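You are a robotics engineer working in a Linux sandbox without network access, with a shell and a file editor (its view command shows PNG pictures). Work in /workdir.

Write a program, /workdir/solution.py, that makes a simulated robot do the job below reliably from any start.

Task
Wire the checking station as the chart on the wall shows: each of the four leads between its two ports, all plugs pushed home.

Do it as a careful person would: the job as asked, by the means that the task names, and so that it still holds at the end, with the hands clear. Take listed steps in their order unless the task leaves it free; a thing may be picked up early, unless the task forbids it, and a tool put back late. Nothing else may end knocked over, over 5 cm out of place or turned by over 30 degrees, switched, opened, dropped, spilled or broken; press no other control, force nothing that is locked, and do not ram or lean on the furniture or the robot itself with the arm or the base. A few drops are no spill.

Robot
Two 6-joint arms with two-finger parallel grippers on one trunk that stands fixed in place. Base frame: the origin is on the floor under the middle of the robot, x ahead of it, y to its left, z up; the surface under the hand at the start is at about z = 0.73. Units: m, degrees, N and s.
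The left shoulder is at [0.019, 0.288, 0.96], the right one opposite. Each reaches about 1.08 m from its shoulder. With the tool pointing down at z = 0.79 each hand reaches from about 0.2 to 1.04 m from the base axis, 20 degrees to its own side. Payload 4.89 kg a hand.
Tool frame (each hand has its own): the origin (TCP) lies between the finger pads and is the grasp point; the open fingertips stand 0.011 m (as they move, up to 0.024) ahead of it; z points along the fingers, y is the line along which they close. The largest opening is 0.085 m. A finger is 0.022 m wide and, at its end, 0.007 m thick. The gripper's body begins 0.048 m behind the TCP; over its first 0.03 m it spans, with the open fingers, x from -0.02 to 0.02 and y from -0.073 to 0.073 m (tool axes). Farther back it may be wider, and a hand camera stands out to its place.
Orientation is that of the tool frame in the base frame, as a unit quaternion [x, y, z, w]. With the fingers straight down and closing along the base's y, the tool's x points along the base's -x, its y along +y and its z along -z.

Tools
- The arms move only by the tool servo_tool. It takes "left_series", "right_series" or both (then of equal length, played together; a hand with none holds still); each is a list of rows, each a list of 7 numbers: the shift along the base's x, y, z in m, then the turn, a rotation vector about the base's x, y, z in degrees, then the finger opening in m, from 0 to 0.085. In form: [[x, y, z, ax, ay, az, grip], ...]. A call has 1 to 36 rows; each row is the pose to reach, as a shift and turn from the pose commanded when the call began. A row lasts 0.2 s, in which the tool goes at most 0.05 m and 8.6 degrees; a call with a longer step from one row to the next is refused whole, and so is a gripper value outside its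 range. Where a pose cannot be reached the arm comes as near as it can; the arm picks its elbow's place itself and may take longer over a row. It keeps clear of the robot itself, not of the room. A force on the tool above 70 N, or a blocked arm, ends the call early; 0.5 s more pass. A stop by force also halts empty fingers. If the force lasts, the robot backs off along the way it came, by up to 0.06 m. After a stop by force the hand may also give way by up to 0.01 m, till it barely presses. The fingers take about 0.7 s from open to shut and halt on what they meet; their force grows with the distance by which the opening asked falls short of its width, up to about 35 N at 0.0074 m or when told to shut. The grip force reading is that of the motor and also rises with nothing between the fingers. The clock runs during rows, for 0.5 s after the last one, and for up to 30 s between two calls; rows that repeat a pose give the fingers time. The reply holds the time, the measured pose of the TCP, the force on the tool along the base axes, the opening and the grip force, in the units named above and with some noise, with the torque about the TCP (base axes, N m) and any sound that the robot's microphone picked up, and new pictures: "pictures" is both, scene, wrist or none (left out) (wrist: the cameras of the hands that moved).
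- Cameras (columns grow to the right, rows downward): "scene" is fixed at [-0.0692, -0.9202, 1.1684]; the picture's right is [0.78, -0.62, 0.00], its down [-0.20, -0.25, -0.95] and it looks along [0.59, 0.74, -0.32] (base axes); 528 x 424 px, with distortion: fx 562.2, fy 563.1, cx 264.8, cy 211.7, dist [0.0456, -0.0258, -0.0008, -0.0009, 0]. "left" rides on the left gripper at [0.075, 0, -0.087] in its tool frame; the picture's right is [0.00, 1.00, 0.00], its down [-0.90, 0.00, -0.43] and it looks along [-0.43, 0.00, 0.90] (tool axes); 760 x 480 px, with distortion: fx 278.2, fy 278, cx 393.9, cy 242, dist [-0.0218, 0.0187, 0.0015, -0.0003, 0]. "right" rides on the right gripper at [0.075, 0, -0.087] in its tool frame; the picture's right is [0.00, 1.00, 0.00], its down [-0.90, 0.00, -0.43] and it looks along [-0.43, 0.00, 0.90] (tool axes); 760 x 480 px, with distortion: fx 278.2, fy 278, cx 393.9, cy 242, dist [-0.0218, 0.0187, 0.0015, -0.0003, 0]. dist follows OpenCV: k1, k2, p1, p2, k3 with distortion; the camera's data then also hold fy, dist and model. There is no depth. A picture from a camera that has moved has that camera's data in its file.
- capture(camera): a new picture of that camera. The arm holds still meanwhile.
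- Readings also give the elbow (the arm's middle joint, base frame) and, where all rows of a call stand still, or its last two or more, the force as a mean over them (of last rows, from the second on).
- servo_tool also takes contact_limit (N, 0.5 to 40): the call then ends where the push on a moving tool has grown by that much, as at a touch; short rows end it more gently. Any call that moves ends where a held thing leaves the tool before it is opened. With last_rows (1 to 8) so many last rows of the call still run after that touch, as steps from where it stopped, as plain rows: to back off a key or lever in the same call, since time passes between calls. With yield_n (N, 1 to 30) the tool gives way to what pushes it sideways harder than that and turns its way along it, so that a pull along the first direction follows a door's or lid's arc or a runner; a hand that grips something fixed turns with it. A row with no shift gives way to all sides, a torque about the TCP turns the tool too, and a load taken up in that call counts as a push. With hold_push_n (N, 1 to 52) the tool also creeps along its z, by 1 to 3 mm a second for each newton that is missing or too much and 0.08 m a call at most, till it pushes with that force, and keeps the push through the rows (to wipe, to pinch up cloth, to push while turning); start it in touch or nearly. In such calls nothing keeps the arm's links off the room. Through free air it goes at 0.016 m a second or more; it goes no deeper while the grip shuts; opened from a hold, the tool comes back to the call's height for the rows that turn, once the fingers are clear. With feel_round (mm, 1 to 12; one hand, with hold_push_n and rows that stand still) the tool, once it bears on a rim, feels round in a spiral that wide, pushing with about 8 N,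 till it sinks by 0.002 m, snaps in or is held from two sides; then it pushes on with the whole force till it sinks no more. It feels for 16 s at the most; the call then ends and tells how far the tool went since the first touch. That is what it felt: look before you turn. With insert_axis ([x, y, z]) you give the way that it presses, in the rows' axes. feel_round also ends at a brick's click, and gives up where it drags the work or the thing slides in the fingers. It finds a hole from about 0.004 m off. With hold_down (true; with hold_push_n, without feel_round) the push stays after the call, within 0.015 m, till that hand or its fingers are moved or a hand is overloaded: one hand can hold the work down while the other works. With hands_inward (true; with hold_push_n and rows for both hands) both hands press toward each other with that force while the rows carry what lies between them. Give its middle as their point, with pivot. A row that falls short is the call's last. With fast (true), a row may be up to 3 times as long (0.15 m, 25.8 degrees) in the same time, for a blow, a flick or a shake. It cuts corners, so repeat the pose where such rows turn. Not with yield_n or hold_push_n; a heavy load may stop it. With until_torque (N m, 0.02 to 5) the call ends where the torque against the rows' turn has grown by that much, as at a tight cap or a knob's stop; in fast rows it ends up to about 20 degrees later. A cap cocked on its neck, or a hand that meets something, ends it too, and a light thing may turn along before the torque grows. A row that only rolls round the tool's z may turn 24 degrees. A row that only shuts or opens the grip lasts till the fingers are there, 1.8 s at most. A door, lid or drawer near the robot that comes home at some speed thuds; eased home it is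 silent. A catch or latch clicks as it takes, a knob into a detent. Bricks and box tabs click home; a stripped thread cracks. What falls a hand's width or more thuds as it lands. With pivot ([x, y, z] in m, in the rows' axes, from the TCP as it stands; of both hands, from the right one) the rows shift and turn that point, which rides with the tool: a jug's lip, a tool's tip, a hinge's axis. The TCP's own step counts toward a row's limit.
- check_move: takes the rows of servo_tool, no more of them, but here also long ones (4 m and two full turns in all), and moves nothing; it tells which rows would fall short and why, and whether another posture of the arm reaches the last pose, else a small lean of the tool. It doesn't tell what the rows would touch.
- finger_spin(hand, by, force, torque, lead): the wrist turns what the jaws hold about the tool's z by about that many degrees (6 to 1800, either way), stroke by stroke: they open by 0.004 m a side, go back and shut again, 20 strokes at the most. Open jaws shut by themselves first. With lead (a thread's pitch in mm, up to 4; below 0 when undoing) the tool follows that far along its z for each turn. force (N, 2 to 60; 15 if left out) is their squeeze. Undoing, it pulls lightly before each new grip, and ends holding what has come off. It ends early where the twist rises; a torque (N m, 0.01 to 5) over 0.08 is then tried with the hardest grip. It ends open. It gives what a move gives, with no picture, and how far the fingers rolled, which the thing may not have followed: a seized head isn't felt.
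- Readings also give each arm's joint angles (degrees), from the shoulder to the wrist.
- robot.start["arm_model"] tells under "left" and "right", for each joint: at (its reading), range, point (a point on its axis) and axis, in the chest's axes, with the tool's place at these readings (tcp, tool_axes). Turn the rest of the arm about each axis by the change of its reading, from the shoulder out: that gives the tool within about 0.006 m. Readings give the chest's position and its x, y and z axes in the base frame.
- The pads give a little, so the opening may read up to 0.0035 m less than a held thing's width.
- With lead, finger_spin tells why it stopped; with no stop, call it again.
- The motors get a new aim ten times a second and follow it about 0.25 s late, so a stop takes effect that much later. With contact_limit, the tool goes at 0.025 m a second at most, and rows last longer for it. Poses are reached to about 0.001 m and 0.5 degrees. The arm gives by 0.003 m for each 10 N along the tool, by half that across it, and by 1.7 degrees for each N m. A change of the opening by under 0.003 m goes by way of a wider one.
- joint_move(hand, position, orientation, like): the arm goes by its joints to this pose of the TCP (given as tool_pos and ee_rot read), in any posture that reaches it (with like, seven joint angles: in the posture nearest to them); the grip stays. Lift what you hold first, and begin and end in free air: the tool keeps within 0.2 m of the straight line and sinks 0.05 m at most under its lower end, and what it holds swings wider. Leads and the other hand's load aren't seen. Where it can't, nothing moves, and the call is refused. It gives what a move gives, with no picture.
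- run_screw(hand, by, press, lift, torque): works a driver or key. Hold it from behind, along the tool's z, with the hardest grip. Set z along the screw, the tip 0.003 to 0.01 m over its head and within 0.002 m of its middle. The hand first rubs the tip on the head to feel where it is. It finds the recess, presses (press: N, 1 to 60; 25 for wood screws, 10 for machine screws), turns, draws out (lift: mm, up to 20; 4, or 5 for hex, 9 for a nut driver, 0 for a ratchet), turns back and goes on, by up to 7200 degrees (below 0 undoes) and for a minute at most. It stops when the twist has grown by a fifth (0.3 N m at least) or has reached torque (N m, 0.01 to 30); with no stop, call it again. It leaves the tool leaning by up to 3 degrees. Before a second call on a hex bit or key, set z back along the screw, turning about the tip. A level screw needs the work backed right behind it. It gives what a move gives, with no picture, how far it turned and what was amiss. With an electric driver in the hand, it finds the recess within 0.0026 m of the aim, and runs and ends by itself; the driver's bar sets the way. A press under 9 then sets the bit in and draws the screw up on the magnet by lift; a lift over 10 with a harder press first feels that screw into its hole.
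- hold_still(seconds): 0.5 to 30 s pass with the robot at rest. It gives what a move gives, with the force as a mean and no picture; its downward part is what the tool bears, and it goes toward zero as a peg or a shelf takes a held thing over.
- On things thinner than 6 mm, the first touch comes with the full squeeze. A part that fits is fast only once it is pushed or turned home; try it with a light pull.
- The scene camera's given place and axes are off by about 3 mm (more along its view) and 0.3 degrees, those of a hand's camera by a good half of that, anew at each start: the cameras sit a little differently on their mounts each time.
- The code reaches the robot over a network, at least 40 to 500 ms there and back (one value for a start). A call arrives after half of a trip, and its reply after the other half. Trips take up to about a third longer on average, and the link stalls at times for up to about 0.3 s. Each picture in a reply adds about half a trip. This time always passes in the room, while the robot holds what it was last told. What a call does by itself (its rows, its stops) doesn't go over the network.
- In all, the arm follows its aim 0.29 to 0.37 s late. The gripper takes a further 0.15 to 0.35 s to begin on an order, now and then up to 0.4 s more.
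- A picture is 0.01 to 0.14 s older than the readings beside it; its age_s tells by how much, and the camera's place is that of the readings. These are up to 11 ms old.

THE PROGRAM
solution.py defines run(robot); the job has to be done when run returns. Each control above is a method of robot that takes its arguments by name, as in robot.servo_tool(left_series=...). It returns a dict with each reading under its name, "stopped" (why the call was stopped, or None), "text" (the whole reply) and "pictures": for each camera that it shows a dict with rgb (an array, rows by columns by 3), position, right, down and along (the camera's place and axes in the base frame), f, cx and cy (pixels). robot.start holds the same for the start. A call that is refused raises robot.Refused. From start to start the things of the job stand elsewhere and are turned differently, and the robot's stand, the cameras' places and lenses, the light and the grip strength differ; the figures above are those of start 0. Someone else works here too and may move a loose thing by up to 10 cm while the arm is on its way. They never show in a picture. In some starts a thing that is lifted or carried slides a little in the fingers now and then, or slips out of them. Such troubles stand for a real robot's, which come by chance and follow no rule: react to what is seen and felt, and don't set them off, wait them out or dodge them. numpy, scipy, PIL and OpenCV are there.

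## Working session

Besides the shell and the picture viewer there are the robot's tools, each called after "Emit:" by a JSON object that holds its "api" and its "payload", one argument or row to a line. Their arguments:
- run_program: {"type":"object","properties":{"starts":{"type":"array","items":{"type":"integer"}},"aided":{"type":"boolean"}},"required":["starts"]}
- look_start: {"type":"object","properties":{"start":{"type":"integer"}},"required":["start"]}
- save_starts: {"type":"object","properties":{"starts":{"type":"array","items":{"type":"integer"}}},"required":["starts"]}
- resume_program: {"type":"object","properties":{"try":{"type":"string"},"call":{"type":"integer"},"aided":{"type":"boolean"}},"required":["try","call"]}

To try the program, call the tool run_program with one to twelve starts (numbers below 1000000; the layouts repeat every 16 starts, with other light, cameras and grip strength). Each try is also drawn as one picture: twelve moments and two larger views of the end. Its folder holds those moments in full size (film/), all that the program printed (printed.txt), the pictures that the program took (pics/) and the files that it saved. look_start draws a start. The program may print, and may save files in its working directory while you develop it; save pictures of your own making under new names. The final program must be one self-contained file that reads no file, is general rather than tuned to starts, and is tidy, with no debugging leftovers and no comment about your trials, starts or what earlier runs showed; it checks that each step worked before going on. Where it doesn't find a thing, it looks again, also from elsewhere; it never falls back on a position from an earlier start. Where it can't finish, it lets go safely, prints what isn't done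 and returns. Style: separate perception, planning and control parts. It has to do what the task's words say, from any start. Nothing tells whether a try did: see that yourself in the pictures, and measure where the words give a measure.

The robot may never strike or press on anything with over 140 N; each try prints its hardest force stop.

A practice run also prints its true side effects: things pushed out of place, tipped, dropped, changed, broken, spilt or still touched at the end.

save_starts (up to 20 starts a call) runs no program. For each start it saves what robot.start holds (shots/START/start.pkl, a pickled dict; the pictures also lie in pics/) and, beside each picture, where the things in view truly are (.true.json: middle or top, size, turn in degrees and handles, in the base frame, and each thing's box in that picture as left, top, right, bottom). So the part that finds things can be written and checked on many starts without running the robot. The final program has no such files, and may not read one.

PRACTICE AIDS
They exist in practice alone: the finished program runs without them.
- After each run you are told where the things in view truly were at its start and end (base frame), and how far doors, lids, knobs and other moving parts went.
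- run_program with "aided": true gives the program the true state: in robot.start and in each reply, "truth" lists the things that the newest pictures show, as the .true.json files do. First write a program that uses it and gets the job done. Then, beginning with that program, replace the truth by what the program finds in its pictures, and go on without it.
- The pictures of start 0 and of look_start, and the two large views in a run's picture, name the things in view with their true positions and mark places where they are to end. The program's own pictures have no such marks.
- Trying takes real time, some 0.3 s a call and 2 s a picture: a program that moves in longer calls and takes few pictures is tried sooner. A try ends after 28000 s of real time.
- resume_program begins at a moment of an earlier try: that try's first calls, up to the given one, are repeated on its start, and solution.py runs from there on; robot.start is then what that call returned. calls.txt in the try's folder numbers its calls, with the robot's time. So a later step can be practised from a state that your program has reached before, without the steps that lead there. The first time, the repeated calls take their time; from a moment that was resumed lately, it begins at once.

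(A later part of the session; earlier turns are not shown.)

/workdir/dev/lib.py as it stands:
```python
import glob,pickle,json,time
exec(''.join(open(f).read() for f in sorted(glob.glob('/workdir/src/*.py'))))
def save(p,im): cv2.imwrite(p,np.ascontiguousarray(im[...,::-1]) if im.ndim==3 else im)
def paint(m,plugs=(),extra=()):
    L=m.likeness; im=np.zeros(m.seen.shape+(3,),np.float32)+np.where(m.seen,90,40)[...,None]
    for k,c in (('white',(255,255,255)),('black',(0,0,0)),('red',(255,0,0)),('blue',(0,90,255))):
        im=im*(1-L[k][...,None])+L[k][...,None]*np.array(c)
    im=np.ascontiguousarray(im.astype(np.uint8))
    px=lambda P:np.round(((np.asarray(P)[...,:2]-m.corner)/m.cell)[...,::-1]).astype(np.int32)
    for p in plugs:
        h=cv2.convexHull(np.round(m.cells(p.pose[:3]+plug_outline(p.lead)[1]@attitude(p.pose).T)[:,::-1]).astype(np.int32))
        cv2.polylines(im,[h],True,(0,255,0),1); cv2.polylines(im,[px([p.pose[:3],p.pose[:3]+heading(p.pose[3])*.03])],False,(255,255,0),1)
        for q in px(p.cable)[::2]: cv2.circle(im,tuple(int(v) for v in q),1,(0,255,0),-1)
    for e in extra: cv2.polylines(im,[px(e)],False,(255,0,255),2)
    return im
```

```bash
cd /workdir; cat src/b_perception.py
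```

```text
# ======================================================================================================
# Perception
# ======================================================================================================

class View:
    """A picture with its camera's place in a frame, corrected by the mount error (shift, rotation vector)."""

    def __init__(self, picture, frame, mount=np.zeros(6)):
        self.picture = picture
        self.rgb = np.asarray(picture["rgb"])
        u, _, vt = np.linalg.svd(np.array([picture["right"], picture["down"], picture["along"]], float))
        axes = u @ vt
        self.position = frame.local(picture["position"] + mount[:3] @ axes)
        self.axes = Rotation.from_rotvec(mount[3:], degrees=True).as_matrix() @ axes @ frame.axes
        self.focal = np.array([picture["f"], picture.get("fy", picture["f"])], float)
        self.centre = np.array([picture["cx"], picture["cy"]], float)
        self.dist = np.array(picture.get("dist", np.zeros(5)), float)

    def project(self, points):
        """Pixels (column, row) of points; far outside the picture for those behind the camera."""
        seen = (np.asarray(points, float) - self.position) @ self.axes.T
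        depth = np.maximum(seen[..., 2], 1e-6)
        x, y = np.clip(seen[..., 0] / depth, -3, 3), np.clip(seen[..., 1] / depth, -3, 3)
        k1, k2, p1, p2, k3 = self.dist
        r2 = x * x + y * y
        gain = 1 + r2 * (k1 + r2 * (k2 + r2 * k3))
        bent = np.stack([x * gain + 2 * p1 * x * y + p2 * (r2 + 2 * x * x),
                         y * gain + 2 * p2 * x * y + p1 * (r2 + 2 * y * y)], axis=-1)
        return np.where(((seen[..., 2] > 0.01) & (r2 < 4))[..., None], bent * self.focal + self.centre, -1e3)

    def on_level(self, pixel, height):
        """The point at this height that a pixel shows."""
        matrix = np.array([[self.focal[0], 0, self.centre[0]], [0, self.focal[1], self.centre[1]], [0, 0, 1]])
        x, y = cv2.undistortPoints(np.array(pixel, float).reshape(1, 1, 2), matrix, self.dist)[0, 0]
        ray = np.array([x, y, 1.0]) @ self.axes
        return self.position + ray * (height - self.position[2]) / ray[2]

    def sample(self, pixels):
        pixels = pixels.astype(np.float32)
        return cv2.remap(self.rgb, pixels[..., 0], pixels[..., 1], cv2.INTER_CUBIC).astype(np.float32)

    def shows(self, pixels):
        """Which pixels lie in the picture and clear of the hand's own fingers (opened by 0.035 at most)."""
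        height, width = self.rgb.shape[:2]
        u, v = pixels[..., 0], pixels[..., 1]
        x, y = (u - self.centre[0]) / self.focal[0], (v - self.centre[1]) / self.focal[1]
        fingers = (y > 0.04) & (np.abs(x) < np.maximum(0.29, 0.29 + 1.6 * (y - 0.17)))
        return (u > 2) & (v > 2) & (u < width - 3) & (v < height - 3) & ~fingers


def box_corners(box):
    return np.array([[x, y, z] for x in box[0:2] for y in box[2:4] for z in box[4:6]])


def ramp(value, low, high):
    return np.clip((value - low) / (high - low), 0.0, 1.0)


def find_button(view, height):
    """The middle of the count button's green cap, known by the yellow box round it; None if it is not seen."""
    hue, saturation, value = cv2.split(cv2.cvtColor(cv2.GaussianBlur(view.rgb, (0, 0), 1), cv2.COLOR_RGB2HSV))
    green = (hue >= 45) & (hue <= 85) & (saturation > 100) & (value > 25)
    yellow = (hue >= 17) & (hue <= 35) & (saturation > 150) & (value > 40)
    count, _, stats, centres = cv2.connectedComponentsWithStats(green.astype(np.uint8))
    for blob in sorted(range(1, count), key=lambda k: -stats[k, 4]):
        left, top, width, rows, area = stats[blob]
        around = yellow[max(top - rows, 0):top + 2 * rows, max(left - width, 0):left + 2 * width]
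        rim = np.array([[left - 2, top + rows + 2], [left + width + 2, top + rows + 2]], float)
        if area > 60 and around.sum() > area and view.shows(rim).all():
            return view.on_level(centres[blob], height)
    return None


def find_hole(view, guess, lead, reach):
    """The pixel of a port's dark hole within reach of the guess, on the plane of the fronts; else None."""
    step, half_rows, half_columns = 0.00025, 38, 46
    count = int(reach / step) + half_columns
    z, y = np.mgrid[-count:count + 1, -count:count + 1] * step
    pixels = view.project(guess + np.stack([np.zeros_like(y), y, z], axis=-1))
    sight = guess - view.position
    if not view.shows(pixels[count, count]) or sight[0] < 0.45 * np.linalg.norm(sight):
        return None
    z, y = np.mgrid[-half_rows:half_rows + 1, -half_columns:half_columns + 1] * step
    half_width, half_height = KIND[lead].hole
    if half_width == half_height:
        plate = np.hypot(y, z) > half_width
    else:
        plate = (np.abs(y) > half_width) | (np.abs(z) > half_height)
    template = cv2.GaussianBlur(plate.astype(np.float32), (0, 0), 2.5)
    match = cv2.matchTemplate(view.sample(pixels).mean(axis=2), template, cv2.TM_CCOEFF_NORMED)
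    row, column = np.unravel_index(match.argmax(), match.shape)
    if match[row, column] < 0.85 or not (0 < row < match.shape[0] - 1 and 0 < column < match.shape[1] - 1):
        return None

    def peak(before, at, after):
        return 0.5 * (before - after) / (before - 2 * at + after)

    offset = [0.0, column + peak(*match[row, column - 1:column + 2]) + half_columns - count,
              row + peak(*match[row - 1:row + 2, column]) + half_rows - count]
    return view.project(guess + np.array(offset) * step)


Sighting = namedtuple("Sighting", "hand picture port pixel")


def fit_ports(sightings, frame):
    """The ports' places and both cameras' mount errors that explain the sightings best.

    The ports share one line, given by its shift and yaw within the frame. Returns the station's frame,
    the ports in it, the mount errors and each sighting's miss in pixels.
    """
    names = list(PORT_ALONG)
    along = np.array([PORT_ALONG[name] for name in names])
    spread = np.array([2.5, 2.5, 2.5, 0.25, 0.25, 0.25] * len(HANDS) + [30, 30, 10, 3] + [0.1] * len(names))

    def unpack(x):
        mounts = {hand: x[6 * k:6 * k + 6] * [1e-3, 1e-3, 1e-3, 1, 1, 1] for k, hand in enumerate(HANDS)}
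        station = Frame(frame.base(x[12:15] * 1e-3), yaw_of(frame.axes[:, 0]) + x[15])
        ports = {name: np.array([0.0, y, PORT_HEIGHT]) for name, y in zip(names, along + x[16:] * 1e-3)}
        return station, ports, mounts

    def misses(x):
        station, ports, mounts = unpack(x)
        views = {id(s.picture): s for s in sightings}
        views = {key: View(s.picture, station, mounts[s.hand]) for key, s in views.items()}
        return np.array([views[id(s.picture)].project(ports[s.port]) - s.pixel for s in sightings])

    best = least_squares(lambda x: np.concatenate([misses(x).ravel() / 0.25, x / spread]),
                         np.zeros(len(spread)), loss="soft_l1", f_scale=2.0).x
    return (*unpack(best), np.linalg.norm(misses(best), axis=1))


def plug_misfit(view, lead, port):
    """How far the outer end of a plug's body stands out from and beside its place at home, seen from above.

    None if no such plug is seen in the port.
    """
    step, span = 0.0005, 7
    x, y = np.meshgrid(np.arange(-0.045, -0.013, step), np.arange(-0.02, 0.0201, step), indexing="ij")
    pixels = view.project(port + np.stack([x, y, np.full_like(x, KIND[lead].height / 2 - 0.002)], axis=-1))
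    rgb, inner = view.sample(pixels), np.abs(y[0]) < 0.015
    beside = ndimage.median_filter(np.median(rgb[:, ~inner], axis=1, keepdims=True), (15, 1, 1), mode="nearest")
    colour = np.median(rgb[(x > -0.023) & (np.abs(y) < 0.004)], axis=0)
    contrast = colour - beside
    share = ((rgb - beside) * contrast).sum(axis=-1) / np.maximum((contrast ** 2).sum(axis=-1), 1.0)
    body = ramp(share, 0.3, 0.7) * inner
    rise = np.convolve(body.sum(axis=1) * step, np.repeat([1.0, -1.0], span) / span, "valid")
    likeness = colour_likeness(colour / np.maximum(np.median(beside, axis=(0, 1)), 1.0))[lead]
    if not view.shows(pixels).all() or rise.max() < 0.003 or likeness < 0.1:
        return None
    end = rise.argmax() + span
    aside = np.average(y[end:end + span], weights=body[end:end + span])
    return np.array([-BODY_END - (x[end, 0] - step / 2), aside])


def colour_likeness(rgb):
    """How much each pixel looks like each lead (0 to 1), given colours in which the background is 1."""
    red, green, blue = np.moveaxis(rgb.astype(np.float32), -1, 0)
    brightest, darkest = np.max([red, green, blue], axis=0), np.min([red, green, blue], axis=0)
    return {
        "red": ramp((red - np.maximum(green, blue)) / (brightest + 0.3), 0.08, 0.36),
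        "blue": ramp((blue - red) / (brightest + 0.3), 0.08, 0.36),
        "white": ramp(darkest, 1.04, 1.2),
        "black": ramp(1 - brightest - 1.5 * (brightest - darkest - 0.05).clip(0), 0.27, 0.57),
    }


@lru_cache
def plug_outline(lead):
    """Points round a plug's top face, body and sleeve, about the body's middle with x toward the pin."""
    half = np.array([HALF_BODY, KIND[lead].width / 2, KIND[lead].height / 2])
    signs = box_corners([-1, 1, -1, 1, -1, 1])
    rounding = 0.0015
    body = np.vstack([signs * (half - rounding * (1 - axis)) for axis in np.eye(3)])
    top = signs[signs[:, 2] > 0] * (half - [rounding, rounding, 0.0])
    angles = np.linspace(0, 2 * np.pi, 8, endpoint=False)
    sleeve = np.vstack([np.stack([np.full(8, x), radius * np.cos(angles), radius * np.sin(angles)], axis=1)
                        for x, radius in ((-HALF_BODY, 0.0042), (-SLEEVE_END, 0.003))])
    return top, body, sleeve


Plug = namedtuple("Plug", "lead pose quality cable map")
TRACE_STEP = 0.004      # between the points of a plug's cable


class BenchMap:
    """A picture laid out on the bench's plane, with how much each cell looks like each lead (0 to 1)."""

    LEVEL = 0.003

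    def __init__(self, view, fixtures, bounds=BENCH, cell=0.001):
        self.view, self.cell = view, cell
        self.corner = np.array([bounds[0], bounds[2]])
        x, y = np.meshgrid(np.arange(bounds[0], bounds[1], cell), np.arange(bounds[2], bounds[3], cell),
                           indexing="ij")
        pixels = view.project(np.stack([x, y, np.full_like(x, self.LEVEL)], axis=-1))
        hidden = np.zeros(x.shape, np.uint8)
        for box in fixtures:
            self.fill(hidden, box_corners(box + [-0.001, 0.002, -0.002, 0.002, 0.0, 0.002]))
        on_bench = (x >= BENCH[0]) & (x <= BENCH[1]) & (y >= BENCH[2]) & (y <= BENCH[3])
        self.seen = view.shows(pixels) & on_bench & (hidden == 0)
        self.likeness = {lead: np.zeros(x.shape, np.float32) for lead in CHART}
        if self.seen.mean() > 0.05:
            rgb = view.sample(pixels)
            rgb = cv2.GaussianBlur(rgb / np.median(rgb[self.seen], axis=0), (0, 0), 0.0006 / cell)
            rough = colour_likeness(rgb / self.brightness(rgb, self.seen))
            dark = np.max([rough["red"], rough["blue"], rough["black"]], axis=0) > 0.4
            bare = self.seen & (ndimage.distance_transform_edt(~(dark & self.seen)) * cell > 0.007)
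            likeness = colour_likeness(rgb / self.brightness(rgb, bare if bare.any() else self.seen))
            self.likeness = {lead: layer * self.seen for lead, layer in likeness.items()}
        self.occupied = np.max(list(self.likeness.values()), axis=0)
        self.votes = {lead: (2 * layer - 1 + 0.7 * (self.occupied - layer)) * self.seen
                      for lead, layer in self.likeness.items()}

    def brightness(self, rgb, bare):
        """The bare bench's brightness round each cell, which follows the shadows on it."""
        skip = int(round(0.003 / self.cell))
        nearest = ndimage.distance_transform_edt(~bare[::skip, ::skip], return_distances=False, return_indices=True)
        grey = np.clip(rgb[::skip, ::skip].mean(axis=2)[tuple(nearest)] * 128, 1, 255).astype(np.uint8)
        return cv2.resize(cv2.medianBlur(grey, 19).astype(np.float32) / 128, bare.shape[::-1])[..., None]

    def others(self, lead):
        """How much each cell looks like any lead but this one."""
        return np.max([layer for other, layer in self.likeness.items() if other != lead], axis=0)

    def cells(self, points):
        """The cells (row, column, unrounded) in which points appear, whatever their height."""
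        points, eye = np.asarray(points, float), self.view.position
        stretch = (eye[2] - self.LEVEL) / np.maximum(eye[2] - points[..., 2:], 0.01)
        return (eye[:2] + (points[..., :2] - eye[:2]) * stretch - self.corner) / self.cell

    def fill(self, canvas, points, origin=(0, 0)):
        outline = cv2.convexHull(np.round((self.cells(points) - origin)[:, ::-1] * 16).astype(np.int32))
        cv2.fillConvexPoly(canvas, outline, 255, cv2.LINE_AA, 4)

    def read(self, layer, places):
        """A layer's values at places (x, y) on the bench."""
        cells = (np.asarray(places)[..., :2] - self.corner) / self.cell
        return ndimage.map_coordinates(layer, np.moveaxis(cells, -1, 0), order=1, output=np.float32)

    def overlap(self, lead, pose):
        """How well a plug at this pose covers the cells of its colour, from -1 to 1."""
        size = int(0.09 / self.cell)
        origin = np.round(self.cells(pose[:3])).astype(int) - size // 2
        vote = cv2.getRectSubPix(self.votes[lead], (size, size), tuple((origin + (size - 1) / 2)[::-1]))
        top, whole = np.zeros((2, size, size), np.uint8)
        axes = attitude(pose)
        for canvas, points in zip((top, whole, whole), plug_outline(lead)):
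            self.fill(canvas, pose[:3] + points @ axes.T, origin)
        if lead == "white":     # its shaded sides need not be any brighter than the bench
            return ((top * np.minimum(vote, 0)).sum() + (whole * np.maximum(vote, 0)).sum()) / max(whole.sum(), 1)
        beyond = whole.copy()   # the body has to end where the pin begins
        self.fill(beyond, pose[:3] + (plug_outline(lead)[1] + [0.005, 0.0, 0.0]) @ axes.T, origin)
        return ((whole * vote).sum() - ((beyond - whole) * np.maximum(vote, 0)).sum()) / max(whole.sum(), 1)

    def fit_plug(self, lead, pose):
        """The pose near this one at which a lying plug fits best, and its overlap."""
        best = self.overlap(lead, pose)
        for shift, turn in ((0.003, 12.0), (0.0015, 6.0), (0.0006, 2.5), (0.0003, 1.0)):
            for _ in range(6):
                steps = [[*(heading(pose[3] + side) * shift), 0, 0, 0] for side in (0, 90, 180, 270)]
                trials = pose + np.array(steps + [[0, 0, 0, turn, 0, 0], [0, 0, 0, -turn, 0, 0]])
                scores = [self.overlap(lead, trial) for trial in trials]
                if max(scores) <= best:
                    break
                best, pose = max(scores), trials[int(np.argmax(scores))]
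        return pose, best

    def trace(self, lead, pose):
        """Points along the cable from a plug's sleeve on, as far as it can be followed."""
        turns = np.array([-24.0, -12.0, -5.0, 0.0, 5.0, 12.0, 24.0])
        layer = np.maximum(self.likeness[lead], 0.3 * self.occupied)
        paths = (pose[:3] - heading(pose[3]) * SLEEVE_END)[None, None, :2]
        yaws, scores = np.array([pose[3] + 180.0]), np.zeros(1)
        for _ in range(int(CABLE_LENGTH / TRACE_STEP)):
            parent = np.repeat(np.arange(len(yaws)), len(turns))
            turn = np.tile(turns, len(yaws))
            yaws = yaws[parent] + turn
            ends = paths[parent, -1] + heading(yaws)[:, :2] * TRACE_STEP
            flank = heading(yaws + 90)[:, :2] * 0.0012
            gain = np.mean([self.read(layer, ends + side * flank) for side in (-1, 0, 1)], axis=0)
            scores = scores[parent] + gain - (turn / 45) ** 2
            order = np.argsort(-scores)
            _, first = np.unique(np.round(np.column_stack([ends / 0.001, yaws / 10])[order]), axis=0,
                                 return_index=True)
            keep = order[np.sort(first)[:60]]
            paths = np.concatenate([paths[parent[keep]], ends[keep, None]], axis=1)
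            yaws, scores = yaws[keep], scores[keep]
        found = np.flatnonzero(self.read(self.likeness[lead], paths[0]) > 0.3)
        gaps = np.flatnonzero(np.diff(np.concatenate([[0], found, [10 ** 6]])) > 7)
        return paths[0, :found[gaps[0] - 1] + 1 if gaps[0] else 1]

    def plugs(self, lead, tries=5):
        """The plugs of this lead that lie in view, the surest first."""
        solid = cv2.blur(self.votes[lead], (int(0.011 / self.cell),) * 2)
        rows, columns = np.indices(solid.shape, sparse=True)
        found = []
        for _ in range(tries):
            row, column = np.unravel_index(solid.argmax(), solid.shape)
            if solid[row, column] < 0.3:
                break
            height = KIND[lead].height / 2
            place = np.array([*(self.corner + np.array([row, column]) * self.cell), self.LEVEL])
            place += (self.view.position - place) * (height - self.LEVEL) / (self.view.position[2] - self.LEVEL)
            starts = [np.array([*(place + heading(yaw) * slide), yaw, 0, 0])
                      for yaw in np.arange(0.0, 180.0, 20.0) for slide in (-0.007, 0.0, 0.007)]
            pose, _ = self.fit_plug(lead, max(starts, key=lambda start: self.overlap(lead, start)))
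            ways = [self.fit_plug(lead, pose + [0, 0, 0, turn, 0, 0]) for turn in (0, 180)]
            ways = [Plug(lead, pose, quality, self.trace(lead, pose), self) for pose, quality in ways]
            plug = max(ways, key=lambda way: way.quality + 0.03 * min(len(way.cable), 20))
            apart = all(np.linalg.norm(plug.pose[:2] - other.pose[:2]) > 0.012 for other in found)
            if plug.quality > 0.35 and len(plug.cable) > 3 and apart:
                found.append(plug)
            for middle in ((row, column), self.cells(plug.pose[:3])):
                solid[np.hypot(rows - middle[0], columns - middle[1]) < 0.018 / self.cell] = -1
        return sorted(found, key=lambda plug: -plug.quality)

    def follow(self, lead, pose):
        """The plug known to be at this pose, with its cable as this picture shows it."""
        x, y = self.corner + self.cells(pose[:3]) * self.cell
        return Plug(lead, pose, 1.0, self.trace(lead, np.array([x, y, *pose[2:]])), self)


def far_end(plug):
    """A stand-in for the unseen plug at the other end of this plug's cable; None if too little of that is seen."""
    cable = plug.cable[::-1]
    if len(cable) < 25:
        return None
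    yaw = yaw_of(cable[0] - cable[4])
    place = np.array([*cable[0], KIND[plug.lead].height / 2]) + heading(yaw) * SLEEVE_END
    return Plug(plug.lead, np.array([*place, yaw, 0.0, 0.0]), 0.0, cable, plug.map)
```

```bash
cd /workdir; sed -n '/^class Planner/,$p' /tmp/src_v1/c_planning.py | sed -n '/def is_bare/,$p'; cat dev/hook.py; ls runs | tail -30
```

```text
    def is_bare(self, bench, layer, place, yaw, along, across):
        """Whether a layer of the map shows nothing in two strips on both sides of a place on the bench."""
        a, b = np.meshgrid(np.arange(along[0], along[1], 0.0015), np.arange(across[0], across[1], 0.0015))
        worst = 0.0
        for side in (-1, 1):
            spots = place[:2] + a[..., None] * heading(yaw)[:2] + side * b[..., None] * heading(yaw + 90)[:2]
            worst = max(worst, np.sort(bench.read(layer, spots).ravel())[-12:].mean())
        return worst < 0.58 or not self.fussy

    def opening_for(self, plug):
        """The widest opening at which the fingers come down beside the plug on nothing; else None."""
        outline = np.zeros(plug.map.seen.shape, np.uint8)
        for points in plug_outline(plug.lead)[1:]:
            plug.map.fill(outline, plug.pose[:3] + points @ attitude(plug.pose).T)
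        own = cv2.dilate(outline, cv2.getStructuringElement(cv2.MORPH_ELLIPSE, (2 * int(0.004 / plug.map.cell) + 1,) * 2))
        others = np.max([layer for lead, layer in plug.map.likeness.items() if lead != plug.lead], axis=0)
        layer = np.where(own > 0, others * (outline > 0), plug.map.occupied)
        grasp, half = grasp_pose(plug.pose), KIND[plug.lead].width / 2
        for play in (0.006, 0.004):
            opening = 2 * (half + play)
            descent = np.array([grasp, at_height(grasp, 0.05), at_height(grasp, TRAVEL_HEIGHT)])
            if self.hand_clearance(descent, opening).min() > 0.004 and self.is_bare(
                    plug.map, layer, plug.pose, plug.pose[3], (-0.018, 0.01), (0.0, half + play + 0.009)):
                return opening
        return None

    def carrier(self, plug_pose, lead, port, opening):
        """The hand that can take a plug from this pose to the port; else None."""
        grasp = grasp_pose(plug_pose)
        above, gap = at_height(grasp, TRAVEL_HEIGHT), KIND[lead].pin + 0.012
        front, home = plugging_pose(self.ports[port], lead, gap), plugging_pose(self.ports[port], lead, 0.0)
        for hand in self.hands_for((plug_pose[1] + self.ports[port][1]) / 2):
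            for turn in (0.0, -360.0 * np.sign(grasp[3])):
                there = np.array([grasp, above]) + [0, 0, 0, turn, 0, 0]
                if (self.reaches(hand, np.vstack([there, front, home])).all()
                        and self.route(hand, there[1], at_height(front, TRAVEL_HEIGHT), opening, (0.0, 0.13))):
                    return hand
        return None

    def assign(self, plugs):
        """Each loose plug with its port: of a lead's two plugs, the left one goes to the left port."""
        pairs = []
        for lead, ports in CHART.items():
            free = [port for port in ports if port not in self.seated]
            found = sorted((plug for plug in plugs if plug.lead == lead), key=lambda plug: -plug.pose[1])
            if len(found) == 1 and len(free) == 2:
                free = free[:1] if found[0].pose[1] > found[0].cable[-1][1] else free[1:]
            pairs += zip(found, free)
        return pairs

    def pick(self, plug, port, pairs):
        """How to plug this plug in, with a cost that puts first what other cables would soon cover."""
        misses = sum(np.linalg.norm(old[:2] - plug.pose[:2]) < 0.012 for old in self.missed)
        on_bench = plug.quality > 0 and plug.pose[0] > BENCH[0]
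        opening = on_bench and (misses < 2 or not self.fussy) and self.opening_for(plug)
        hand = opening and self.carrier(plug.pose, plug.lead, port, opening)
        if not hand:
            return None
        cost = -plug.pose[0] + max(0.0, -0.05 - plug.pose[1], plug.pose[1] - 0.65) + 0.3 * misses
        for other, _ in pairs:
            if other.lead == plug.lead and other is not plug:
                cost += 3 * max(0.0, np.linalg.norm(other.pose[:2] - self.ports[port][:2]) - 0.33)
        if any(LEAD_OF[seated] == plug.lead for seated in self.seated):
            cost -= 0.1
        return Pick(hand, plug, port, opening, cost)

    def pinches(self, plug, anchor):
        """Places on the plug's cable where the fingers can pinch it: (length of cable up to there, pose)."""
        cable, bench = plug.cable, plug.map
        found = []
        for k in range(4, len(cable) - 4, 2):
            length = k * 0.004
            chord, before, after = cable[k + 3] - cable[k - 3], cable[k] - cable[k - 3], cable[k + 3] - cable[k]
            if (anchor is not None and CABLE_LENGTH - length < 0.14) or abs(wrapped(yaw_of(after) - yaw_of(before))) > 35:
                continue
            yaw = yaw_of(chord)
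            others = np.max([layer for lead, layer in bench.likeness.items() if lead != plug.lead], axis=0)
            if (self.is_bare(bench, bench.occupied, cable[k], yaw, (-0.014, 0.014), (0.008, 0.02))
                    and self.is_bare(bench, others, cable[k], yaw, (-0.014, 0.014), (0.0, 0.008))):
                found += [(length, np.array([*cable[k], PINCH_HEIGHT, wrapped(yaw + turn), 0.0, 0.0]))
                          for turn in (0, 180)]
        if not found:
            return []
        clear = self.hand_clearance(np.array([pose for _, pose in found]), NARROW) > 0.004
        return [pinch for pinch, free in zip(found, clear) if free]

    @staticmethod
    def trailed(plug_pose, length, goal):
        """Where a plug comes to lie when its cable, pinched this far from it, is drawn to the goal."""
        sleeve = plug_pose[:2] - heading(plug_pose[3])[:2] * SLEEVE_END
        line = sleeve - goal[:2]
        drawn = np.linalg.norm(line) - 0.95 * length
        if drawn <= 0:
            return plug_pose, 0.0
        askew = np.radians(wrapped(plug_pose[3] - yaw_of(line)))
        yaw = yaw_of(line) + np.degrees(2 * np.arctan(np.tan(askew / 2) * np.exp(-drawn / 0.035)))
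        x, y = sleeve - line / np.linalg.norm(line) * drawn + heading(yaw)[:2] * SLEEVE_END
        return np.array([x, y, plug_pose[2], wrapped(yaw), 0.0, 0.0]), drawn

    def awkwardness(self, plug, poses):
        """For each pose that the plug might come to, how far it would be from lying handy (0 is best)."""
        others = np.max([layer for lead, layer in plug.map.likeness.items() if lead != plug.lead], axis=0)
        room = ndimage.distance_transform_edt(others < 0.6) * plug.map.cell
        grasps = np.array([grasp_pose(pose) for pose in poses])
        reached = np.any([self.reaches(hand, grasps) for hand in HANDS], axis=0)
        tips = poses[:, :3] + heading(poses[:, 3]) * 0.03
        return (1.0 - ramp(self.hand_clearance(grasps, 0.025), 0.0, 0.03)
                + 0.5 - 0.5 * ramp(distance_to(DEVICES, tips), 0.0, 0.05)
                + 0.7 - 0.7 * ramp(plug.map.read(room, poses), 0.015, 0.045)
                + 2.0 * ramp(-poses[:, 0], -BENCH[0] - 0.06, -BENCH[0] - 0.02) + 1.0 * ~reached)

    def tow(self, plug, pairs):
        """How to draw an awkward plug by its cable to where it can be gripped; else None."""
        anchor = next((self.ports[port][:2] - [0.04, 0] for port in self.seated if LEAD_OF[port] == plug.lead), None)
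        partner = next((other for other, _ in pairs if other.lead == plug.lead and other is not plug), None)
        pinches = self.pinches(plug, anchor)
        lengths = sorted({length for length, _ in pinches})
        lengths = [lengths[k] for k in np.unique(np.linspace(0, len(lengths) - 1, 8).astype(int))] if lengths else []
        options = []
        for length in lengths:
            place = next(pose for at, pose in pinches if at == length)
            for way in np.arange(0.0, 360.0, 22.5):
                for distance in (0.04, 0.07, 0.1, 0.14, 0.18, 0.23, 0.28):
                    goal = place[:3] + heading(way) * distance
                    pose, drawn = self.trailed(plug.pose, length, goal)
                    slack = np.inf if anchor is None else CABLE_LENGTH - length - np.linalg.norm(goal[:2] - anchor)
                    on_bench = BENCH[0] + 0.02 < goal[0] < -0.06 and BENCH[2] + 0.08 < goal[1] < BENCH[3] - 0.08
                    if on_bench and drawn > 0.025 and slack > 0.025:
                        spring = 0.0 if anchor is None else 4.0 * max(0.0, slack - 0.05)
                        options.append((length, goal, pose, 1.5 * (length + distance) + spring))
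        if not options:
            return None
        costs = self.awkwardness(plug, np.array([pose for _, _, pose, _ in options]))
        costs += [effort for _, _, _, effort in options]
        costs += [sum(0.5 for old in self.towed if np.linalg.norm(old[:2] - goal[:2]) < 0.03) for _, goal, _, _ in options]
        if partner:
            poses = [self.trailed(partner.pose, CABLE_LENGTH - length, goal)[0] for length, goal, _, _ in options]
            costs += 0.6 * self.awkwardness(partner, np.array(poses))
        for k in np.argsort(costs)[:60]:
            length, goal, pose, _ = options[k]
            for hand in self.hands_for(goal[1]):
                for pinch in sorted((p for at, p in pinches if at == length), key=lambda p: abs(p[3])):
                    tangent = plug.cable[round(length / 0.004) - 3] - plug.cable[round(length / 0.004) + 3]
                    turn = wrapped(yaw_of(pose[:2] - goal[:2]) - yaw_of(tangent)) * (1 - ramp(length, 0.05, 0.11))
                    end = np.array([*goal, pinch[3] + turn, 0.0, 0.0])
                    waypoints = [at_height(pinch, TRAVEL_HEIGHT), pinch, shifted(pinch, [0, 0, 0.015]),
                                 shifted(end, [0, 0, 0.015]), end, at_height(end, TRAVEL_HEIGHT)]
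                    if self.passable(hand, waypoints, NARROW):
                        return Tow(hand, plug.lead, pinch, end, costs[k])
        return None

    def next_step(self, plugs):
        """A Pick or a Tow, or None. Plugs too near the devices are drawn out before others cover them."""
        pairs = self.assign(plugs)
        picks = [self.pick(plug, port, pairs) for plug, port in pairs]
        awkward = sorted((plug for (plug, _), pick in zip(pairs, picks) if not pick), key=lambda plug: -plug.pose[0])
        cornered = [plug for plug in awkward if self.hand_clearance(grasp_pose(plug.pose)[None], 0.021)[0] <= 0.004]
        picks = [pick for pick in picks if pick]
        for plug in cornered if picks else awkward:
            tow = self.tow(plug, pairs)
            if tow:
                return tow
        return min(picks, key=lambda pick: pick.cost, default=None)


# ---- development instrumentation (not part of the final program) ----
import pickle as _pk, time as _time, traceback as _tb
_LOG=open('log.txt','w'); _REC=[]; _S={}
def _p(*a): print(*a,file=_LOG,flush=True)
def _f(v,n=4): return np.round(np.asarray(v,float),n).tolist()
def _truth(H,hand,reply):
    T=[t for t in reply.get('truth',[]) if 'plug' in t['name']]
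    if not T: return None
    pose=H.pose(hand); t=min(T,key=lambda t:np.linalg.norm(H.frame.local(t['centre'])-pose[:3])); d=H.frame.local(t['centre'])-pose[:3]
    if np.linalg.norm(d)<.09:
        u=heading(pose[3]); _p('      truth',t['name'][:5],'ahead %.1f side %.1f above %.1f yaw %.0f tilt %s'%(d@u*1e3,np.cross(u,d)[2]*1e3,d[2]*1e3,wrapped(t['yaw']+90-pose[3]),t['tilt']),t['foot_top_z'])
    return T
_servo=Hands.servo
def _servo2(s,hand,rows,**o):
    r=_servo(s,hand,rows,**o); _S['n']=_S.get('n',0)+1; p=s.pose(hand); R=s.reading
    extra=[l for l in R['text'].split('\n') if 'went since' in l or 'heard' in l or 'short' in l]
    _p('   #%d t%.0f %s %s %s F%s w%.4f %s %s %s'%(_S['n'],R['time'],hand[0],_f(p[:3]),_f(p[3:],1),_f(s.force(hand),1),s.width(hand),{k:v for k,v in o.items() if k!='insert_axis'} or '',(r or '')[:110],extra or ''))
    return r
Hands.servo=_servo2
def _look2(s,hand):
    _S['n']=_S.get('n',0)+1
    reply=s.robot.capture(camera=hand); v=View(reply['pictures'][hand],s.frame,s.mounts[hand]); import sys
    who=sys._getframe(1).f_code.co_name; _p('   #%d look %d %s %s'%(_S['n'],len(_REC),hand,who)); T=_truth(s,hand,reply)
    d=dict(v.picture); d['rgb']=cv2.imencode('.png',v.rgb)[1]; J=_S['job']
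    _REC.append(dict(pic=d,origin=s.frame.origin,yaw=float(yaw_of(s.frame.axes[:,0])),mount=s.mounts[hand],hand=hand,who=who,pose=s.pose(hand),truth=T,n=_S['n'],width=s.width(hand),
        seated=set(J.space.seated) if J.planner else set(),ports=J.space.ports if J.planner else None,step=_S.get('step')))
    return v
Hands.look=_look2
def _wrap(cls,name,show):
    f=getattr(cls,name)
    def g(s,*a,**k):
        t=_time.process_time()
        try: r=f(s,*a,**k)
        except Setback as e:
            if _S.get('e') is not e: _p('SETBACK in',name,e); _S.setdefault('steps',[]).append('!')
            _S['e']=e; raise
        m=show(s,a,r)
        if m: _p(name,'(%.1fs)'%(_time.process_time()-t),m)
        return r
    setattr(cls,name,g)
def _plug(p): return '%s(%.3f,%.3f,%.0f q%.2f n%d)'%(p.lead,*p.pose[[0,1,3]],p.quality,len(p.cable))
def _step(s,a,r):
    if isinstance(r,Pick): m='PICK %s %s -> %s open %.3f'%(r.hand,_plug(r.plug),r.port,r.opening); _S['step']=('pick',r.plug.lead,r.plug.pose,r.port)
    elif r: m=('T' if len(s.tidied)==_S.get('td',0) else 'tidy')+' %s %s %s -> %s'%(r.hand,r.lead,_f(r.pinch[[0,1,3,4]],3),_f(r.goal[[0,1,3]],3)); _S['td']=len(s.tidied); _S['step']=('tow',r.lead,r.pinch,r.goal)
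    else: m='NONE'
    _S.setdefault('steps',[]).append(m[0]+('' if s.fussy else '?')); return m+('' if s.fussy else ' NOT FUSSY')
_wrap(Planner,'next_step',_step)
_wrap(Job,'survey',lambda s,a,r:' '.join(map(_plug,r.loose)))
_wrap(Job,'look_closely',lambda s,a,r:_plug(r))
_wrap(Job,'take',lambda s,a,r:str(r and _f(r)))
_wrap(Job,'inspect',lambda s,a,r:'doubt '+str({k:float(round(v*1e3,1)) for k,v in r.items()}))
_wrap(Job,'press_home',lambda s,a,r:_S['steps'].append('h') or 'went %.4f'%r)
_push=Job.push
def _push2(s,hand,d):
    if 'truth' in s.hands.robot.start and d>.005: s.hands.look(hand)
    return _push(s,hand,d)
Job.push=_push2
_feel=Hands.feel_in
def _feel2(s,*a): _S['steps'].append('f'); return _feel(s,*a)
Hands.feel_in=_feel2
_wrap(Job,'insert',lambda s,a,r:'done')
_wrap(Job,'tow',lambda s,a,r:'done')
_wrap(Job,'measure_ports',lambda s,a,r:str((_f(s.hands.frame.origin),_f(yaw_of(s.hands.frame.axes[:,0]),2),[_f(p[1]) for p in s.space.ports.values()],{h:_f(m) for h,m in s.hands.mounts.items()})))
_init=Job.__init__
def _init2(s,robot): _init(s,robot); _S['job']=s
Job.__init__=_init2
_run=run
import builtins as _b
def print(*a,**k):
    if a and a[0]=='Setback:': return
    _b.print(*a,**k)
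def run(robot):
    try: _run(robot)
    except Exception: _p(_tb.format_exc()); print(_tb.format_exc()[-300:])
    finally:
        print(''.join(_S.get('steps',[]))); _pk.dump((robot.start['arm_model'],{k:robot.start[k] for k in ('chest position','chest axes')},_REC),open('rec.pkl','wb'))
009_start2
009_start3
009_start4
009_start5
009_start6
010_start6
011_start1
011_start10
011_start11
011_start12
011_start13
011_start14
011_start15
011_start16
011_start5
011_start7
011_start8
011_start9
012_start17
012_start18
012_start19
012_start20
012_start23
012_start24
012_start26
012_start27
012_start28
012_start29
012_start31
012_start32
```

```bash
cd /workdir; for s in 23 29; do echo == $s; grep 'next_step\|SETB\|^inspect\|^press_home' runs/012_start$s/log.txt | cut -c1-140 | head -50; done; cat dev/pics.py dev/maps.py dev/rec.py dev/plan.py
```

```text
== 23
next_step (0.5s) tidy left blue [-0.145, 0.526, -58.668, 0.0] -> [-0.245, 0.526, -58.668]
next_step (0.5s) T left red [-0.065, 0.53, 86.676, 0.0] -> [-0.195, 0.53, 86.676]
next_step (0.1s) PICK left red(-0.072,0.392,321 q0.76 n84) -> power unit LIGHT open 0.025
next_step (0.0s) PICK left red(-0.117,0.689,56 q0.79 n82) -> light panel POWER open 0.025
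next_step (0.4s) tidy right black [-0.067, 0.279, 83.168, 0.0] -> [-0.252, 0.355, 83.168]
next_step (0.5s) T right white [-0.084, 0.086, 38.173, 0.0] -> [-0.155, 0.015, 39.976]
next_step (0.2s) PICK right white(-0.173,-0.200,262 q0.74 n84) -> piece counter POWER open 0.029
next_step (0.2s) T right white [-0.132, 0.117, 46.673, 0.0] -> [-0.193, -0.03, 61.194]
next_step (0.0s) PICK right white(-0.121,0.061,40 q0.45 n16) -> power unit COUNTER open 0.029
SETBACK in look_closely the white plug is not where it was seen
next_step (0.0s) PICK right white(-0.121,0.060,41 q0.39 n16) -> power unit COUNTER open 0.029
SETBACK in look_closely the white plug is not where it was seen
next_step (0.2s) T right white [-0.152, 0.035, 37.5, 0.0] -> [-0.223, -0.036, 43.751]
next_step (0.3s) tidy right black [-0.194, 0.121, -71.166, 0.0] -> [-0.255, -0.027, -71.166]
SETBACK in tow the fingers did not close on the black cable
next_step (0.3s) T right white [-0.078, 0.147, 27.339, 0.0] -> [-0.078, 0.277, 27.339]
SETBACK in tow stopped in row 13 (right hand): the force on the tool changed by as much as was asked
next_step (0.3s) tidy right black [-0.231, 0.341, 86.0, 0.0] -> [-0.231, 0.241, 86.955]
next_step (0.1s) PICK left blue(-0.145,0.717,54 q0.74 n84) -> power unit VACUUM open 0.025
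next_step (0.1s) PICK right blue(-0.276,0.334,252 q0.76 n83) -> thread vacuum POWER open 0.025
next_step (0.1s) PICK right black(-0.210,0.314,54 q0.69 n31) -> piece counter BUTTON open 0.025
next_step (0.3s) T right white [-0.113, 0.093, 75.335, 0.0] -> [-0.205, 0.315, 99.443]
next_step (0.0s) PICK right white(-0.152,0.225,258 q0.67 n76) -> power unit COUNTER open 0.029
SETBACK in take the fingers do not hold the white plug
next_step (0.0s) PICK right white(-0.155,0.226,252 q0.67 n76) -> power unit COUNTER open 0.029
SETBACK in take the fingers do not hold the white plug
next_step (0.1s) T right white [-0.144, 0.266, 74.494, 0.0] -> [-0.264, 0.316, 148.561]
next_step (0.1s) PICK right black(-0.207,0.246,228 q0.58 n82) -> count button OUT open 0.025
next_step (0.1s) T right white [-0.28, 0.331, -12.638, 0.0] -> [-0.23, 0.21, 77.745]
next_step (0.2s) T right white [-0.264, 0.22, 50.065, 0.0] -> [-0.264, 0.18, 51.963]
next_step (0.1s) PICK right white(-0.256,0.203,10 q0.67 n5) -> power unit COUNTER open 0.029 NOT FUSSY
inspect (0.7s) doubt {'count button OUT': 0.0, 'piece counter POWER': 2.0, 'power unit LIGHT': 2.0}
press_home (0.0s) went 0.0002
SETBACK in press_home no plug sticks in piece counter POWER
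next_step (0.2s) T right white [-0.198, 0.338, 27.834, 0.0] -> [-0.085, 0.225, 23.024]
next_step (0.2s) T right white [-0.159, 0.225, -38.679, 0.0] -> [-0.12, 0.133, -65.31]
next_step (0.1s) T right white [-0.077, 0.158, -34.494, 0.0] -> [-0.147, 0.158, -117.198]
next_step (0.1s) T right white [-0.06, 0.152, -42.5, 12.0] -> [-0.124, 0.178, -123.148]
next_step (0.0s) PICK right white(-0.120,0.186,128 q0.37 n81) -> piece counter POWER open 0.029
SETBACK in look_closely the white plug is not where it was seen
next_step (0.0s) PICK right white(-0.120,0.186,128 q0.38 n81) -> piece counter POWER open 0.029
SETBACK in look_closely the white plug is not where it was seen
next_step (0.1s) T right white [-0.095, 0.153, -54.5, 0.0] -> [-0.144, 0.203, -101.213]
next_step (0.0s) PICK right white(-0.140,0.240,82 q0.38 n11) -> piece counter POWER open 0.029
SETBACK in look_closely the white plug is not where it was seen
next_step (0.0s) PICK right white(-0.141,0.239,86 q0.37 n10) -> piece counter POWER open 0.029
SETBACK in look_closely the white plug is not where it was seen
next_step (0.0s) T right white [-0.146, 0.199, 78.334, 0.0] -> [-0.174, 0.171, 61.995]
next_step (0.0s) PICK right white(-0.119,0.223,88 q0.37 n82) -> piece counter POWER open 0.029
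SETBACK in look_closely the white plug is not where it was seen
== 29
next_step (0.6s) tidy left blue [-0.158, 0.525, -74.5, 0.0] -> [-0.228, 0.525, -74.5]
next_step (0.6s) T left red [-0.079, 0.42, -50.834, 0.0] -> [-0.15, 0.491, -50.834]
next_step (0.1s) PICK left red(-0.115,0.692,75 q0.77 n84) -> light panel POWER open 0.025
next_step (0.0s) PICK left red(-0.076,0.361,302 q0.73 n82) -> power unit LIGHT open 0.025
next_step (0.1s) PICK right white(-0.121,-0.120,272 q0.73 n84) -> piece counter POWER open 0.029
next_step (0.1s) PICK left white(-0.120,0.269,43 q0.55 n83) -> power unit COUNTER open 0.029
next_step (0.1s) PICK right black(-0.187,0.331,94 q0.55 n84) -> piece counter BUTTON open 0.025
next_step (0.0s) PICK right black(-0.179,-0.038,293 q0.78 n83) -> count button OUT open 0.025
next_step (0.1s) PICK left blue(-0.177,0.708,70 q0.73 n84) -> power unit VACUUM open 0.025
next_step (0.1s) PICK left blue(-0.140,0.308,310 q0.66 n82) -> thread vacuum POWER open 0.025
inspect (0.7s) doubt {'count button OUT': 0.2, 'piece counter BUTTON': 0.0, 'piece counter POWER': 2.0, 'power unit COUNTER': 2.0, 'power un
press_home (0.0s) went 0.0002
press_home (0.0s) went 0.0002
SETBACK in press_home no plug sticks in piece counter POWER
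next_step (0.0s) PICK right white(-0.061,0.247,4 q0.54 n62) -> piece counter POWER open 0.029
inspect (0.5s) doubt {'count button OUT': 0.2, 'piece counter BUTTON': 0.0, 'power unit COUNTER': 2.0}
press_home (0.0s) went 0.0004
press_home (0.0s) went 0.0002
SETBACK in press_home no plug sticks in power unit COUNTER
next_step (0.2s) T right white [-0.084, 0.381, 40.911, 0.0] -> [-0.253, 0.211, 43.02]
SETBACK in tow the fingers did not close on the white cable
next_step (0.2s) T right white [-0.086, 0.377, 40.947, 0.0] -> [-0.227, 0.236, 43.236]
next_step (0.0s) PICK left white(-0.193,0.287,36 q0.62 n81) -> power unit COUNTER open 0.029
inspect (0.6s) doubt {'count button OUT': 0.0, 'piece counter BUTTON': 0.0}
press_home (0.0s) went 0.0001
press_home (0.0s) went 0.0000
inspect (0.4s) doubt {}
# dev/pics.py run cols scale x0,y0,x1,y1 idx...
import sys
exec(open('/workdir/dev/rec.py').read())
R=loadrec(sys.argv[1]); cols=int(sys.argv[2]); sc=float(sys.argv[3]); x0,y0,x1,y1=map(int,sys.argv[4].split(','))
ims=[]
idx=[]
for a in sys.argv[5:]:
    idx+= [int(a)] if a.lstrip('-').isdigit() else [i for i,r in enumerate(R) if r['who']==a]
for i in idx:
    im=cv2.resize(viewof(R[i]).rgb[y0:y1,x0:x1],None,fx=sc,fy=sc,interpolation=cv2.INTER_CUBIC).copy()
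    cv2.putText(im,str(i),(3,14),0,.5,(255,255,0),1); ims.append(im)
while len(ims)%cols: ims.append(ims[0]*0)
save('/tmp/a.png',np.vstack([np.hstack(ims[k:k+cols]) for k in range(0,len(ims),cols)]))
# dev/maps.py run cols idx... : rectified survey views with truth
import sys
exec(open('/workdir/dev/rec.py').read())
R=loadrec(sys.argv[1]); cols=int(sys.argv[2]); ims=[]
S=[i for i,r in enumerate(R) if r['who']=='bench_from']
groups=[]
for i in S:
    if groups and groups[-1][-1]==i-1 and R[i]['step'] is R[i-1]['step']: groups[-1].append(i)
    else: groups.append([i])
sel=[int(a) for a in sys.argv[3:]] or range(len(groups))
c=.0027 if cols>3 else .0019 if cols>2 else .0017 if cols==2 else .001
for g in sel:
    G=groups[g]; x,y=np.meshgrid(np.arange(.06,-.37,-c),np.arange(.86,-.22,-c),indexing='ij'); im=np.zeros(x.shape+(3,),np.uint8)
    for i in G[:2]:
        v=viewof(R[i]); raw=v.sample(v.project(np.stack([x,y,x*0+.003],-1))).clip(0,255).astype(np.uint8)
        m=(y>.345)==(R[i]['hand']=='left'); im[m]=raw[m]
    px=lambda p:(int((.86-p[1])/c),int((.06-p[0])/c))
    st=R[G[-1]+1]['step'] if G[-1]+1<len(R) else None
    if st and st[0]=='tow': cv2.arrowedLine(im,px(st[2]),px(st[3]),(255,0,255),1,tipLength=.1)
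    if st and st[0]=='pick': cv2.circle(im,px(st[2]),12,(0,255,0),1)
    cv2.putText(im,'%d (%d)'%(g,G[0]),(3,im.shape[0]-5),0,.5,(255,255,0),1); ims.append(im)
while len(ims)%cols: ims.append(ims[0]*0)
save('/tmp/a.png',np.vstack([np.hstack(ims[k:k+cols]) for k in range(0,len(ims),cols)])); print(len(groups))
exec(open('/workdir/dev/lib.py').read())
def loadrec(run):
    model,chest,R=pickle.load(open(glob.glob('/workdir/runs/%s/rec.pkl'%run)[0],'rb'))
    return R
def viewof(r):
    p=dict(r['pic']); p['rgb']=cv2.imdecode(p['rgb'],cv2.IMREAD_COLOR)
    return View(p,Frame(r['origin'],r['yaw']),r['mount'])
def truthof(r):
    F=Frame(r['origin'],r['yaw'])
    return [(t['name'].split()[0],F.local(t['centre']),wrapped(t['yaw']+90-r['yaw']),t['tilt'],t) for t in (r['truth'] or [])]
def space_of(run,r):
    model,chest,R=pickle.load(open('/workdir/runs/%s/rec.pkl'%run,'rb'))
    st=dict(chest,arm_model=model); F=Frame(r['origin'],r['yaw'])
    P=Workspace({h:Arm(h,st,F) for h in HANDS},r['ports']); P.seated=set(r['seated']); return P
def surveys(R):
    groups=[]
    for i in [i for i,r in enumerate(R) if r['who']=='bench_from']:
        if groups and groups[-1][-1]==i-1 and R[i]['step'] is R[i-1]['step']: groups[-1].append(i)
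        else: groups.append([i])
    return groups
def layout_at(run,R,G):
    J=Job.__new__(Job); J.space=space_of(run,R[G[0]]); benches=[BenchMap(viewof(R[i]),J.space.fixtures()) for i in G]
    plugs=[p for b in benches for lead in CHART if J.space.free_ports(lead) for p in b.plugs(lead)]
    return J.space,J.layout_of(J.surest(plugs),benches)
# dev/plan.py cols run:survey ... : what the present planner would do
import sys
from multiprocessing import Pool
exec(open('/workdir/dev/rec.py').read())
def one(a):
    run,g=a.split(':'); R=loadrec(run); G=surveys(R)[int(g)]; space,L=layout_at(run,R,G); P=Planner(space); t=time.time(); st=P.next_step(L); t=time.time()-t
    c=.0021; x,y=np.meshgrid(np.arange(.06,-.33,-c),np.arange(.88,-.22,-c),indexing='ij'); im=np.zeros(x.shape+(3,),np.uint8)
    for i in G[:2]:
        v=viewof(R[i]); raw=v.sample(v.project(np.stack([x,y,x*0+.003],-1))).clip(0,255).astype(np.uint8)
        m=(y>.345)==(R[i]['hand']=='left'); im[m]=raw[m]
    px=lambda p:(int((.88-p[1])/c),int((.06-p[0])/c))
    if isinstance(st,Tow):
        cv2.arrowedLine(im,px(st.pinch),px(st.goal),(255,0,255),1,tipLength=.1)
        p=max(L.loose_of(st.lead),key=lambda e:len(e.cable)); k=np.linalg.norm(p.cable-st.pinch[:2],axis=1).argmin()*TRACE_STEP
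        for q,l in ((p,k),(L.partner(p),CABLE_LENGTH-k)):
            if q: cv2.line(im,px(st.goal),px(trailed(q.pose,l,st.goal[None,:2])[0][0]),(0,255,255),1)
    elif st: cv2.circle(im,px(st.plug.pose),12,(0,255,0),1)
    cv2.putText(im,'%s %s %.1fs %s'%(a[4:],' '.join('%s%.1f'%(l[:3],P.bother(l)) for l in CHART if L.loose_of(l)),t,('tidy' if P.tidied else '')+('' if P.fussy else '?')+(' l%d o%d'%(st.pinch[4],st.opening*1e3) if isinstance(st,Tow) else '')),(3,im.shape[0]-4),0,.42,(255,255,0),1)
    return im
if __name__=='__main__':
    cols=int(sys.argv[1]); ims=Pool(2).map(one,sys.argv[2:])
    while len(ims)%cols: ims.append(ims[0]*0)
    save('/tmp/a.png',np.vstack([np.hstack(ims[k:k+cols]) for k in range(0,len(ims),cols)]))
```

```bash
cd /workdir; export OMP_NUM_THREADS=1; python dev/maps.py 012_start29 3; cp /tmp/a.png /tmp/b.png; python dev/pics.py 012_start29 6 1.6 310,160,480,320 inspect; grep -n 'next_step\|^insert\|^inspect' runs/012_start29/log.txt | cut -c1-110 | head -30
```

```text
14
27:next_step (0.6s) tidy left blue [-0.158, 0.525, -74.5, 0.0] -> [-0.228, 0.525, -74.5]
42:next_step (0.6s) T left red [-0.079, 0.42, -50.834, 0.0] -> [-0.15, 0.491, -50.834]
58:next_step (0.1s) PICK left red(-0.115,0.692,75 q0.77 n84) -> light panel POWER open 0.025
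79:insert (0.1s) done
85:next_step (0.0s) PICK left red(-0.076,0.361,302 q0.73 n82) -> power unit LIGHT open 0.025
106:insert (0.1s) done
112:next_step (0.1s) PICK right white(-0.121,-0.120,272 q0.73 n84) -> piece counter POWER open 0.029
130:insert (0.4s) done
136:next_step (0.1s) PICK left white(-0.120,0.269,43 q0.55 n83) -> power unit COUNTER open 0.029
157:insert (0.1s) done
163:next_step (0.1s) PICK right black(-0.187,0.331,94 q0.55 n84) -> piece counter BUTTON open 0.025
184:insert (0.1s) done
190:next_step (0.0s) PICK right black(-0.179,-0.038,293 q0.78 n83) -> count button OUT open 0.025
211:insert (0.1s) done
217:next_step (0.1s) PICK left blue(-0.177,0.708,70 q0.73 n84) -> power unit VACUUM open 0.025
235:insert (0.1s) done
241:next_step (0.1s) PICK left blue(-0.140,0.308,310 q0.66 n82) -> thread vacuum POWER open 0.025
262:insert (0.1s) done
284:inspect (0.7s) doubt {'count button OUT': 0.2, 'piece counter BUTTON': 0.0, 'piece counter POWER': 2.0, 'p
319:next_step (0.0s) PICK right white(-0.061,0.247,4 q0.54 n62) -> piece counter POWER open 0.029
340:insert (0.1s) done
361:inspect (0.5s) doubt {'count button OUT': 0.2, 'piece counter BUTTON': 0.0, 'power unit COUNTER': 2.0}
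396:next_step (0.2s) T right white [-0.084, 0.381, 40.911, 0.0] -> [-0.253, 0.211, 43.02]
411:next_step (0.2s) T right white [-0.086, 0.377, 40.947, 0.0] -> [-0.227, 0.236, 43.236]
428:next_step (0.0s) PICK left white(-0.193,0.287,36 q0.62 n81) -> power unit COUNTER open 0.029
449:insert (0.1s) done
471:inspect (0.6s) doubt {'count button OUT': 0.0, 'piece counter BUTTON': 0.0}
508:inspect (0.4s) doubt {}
```

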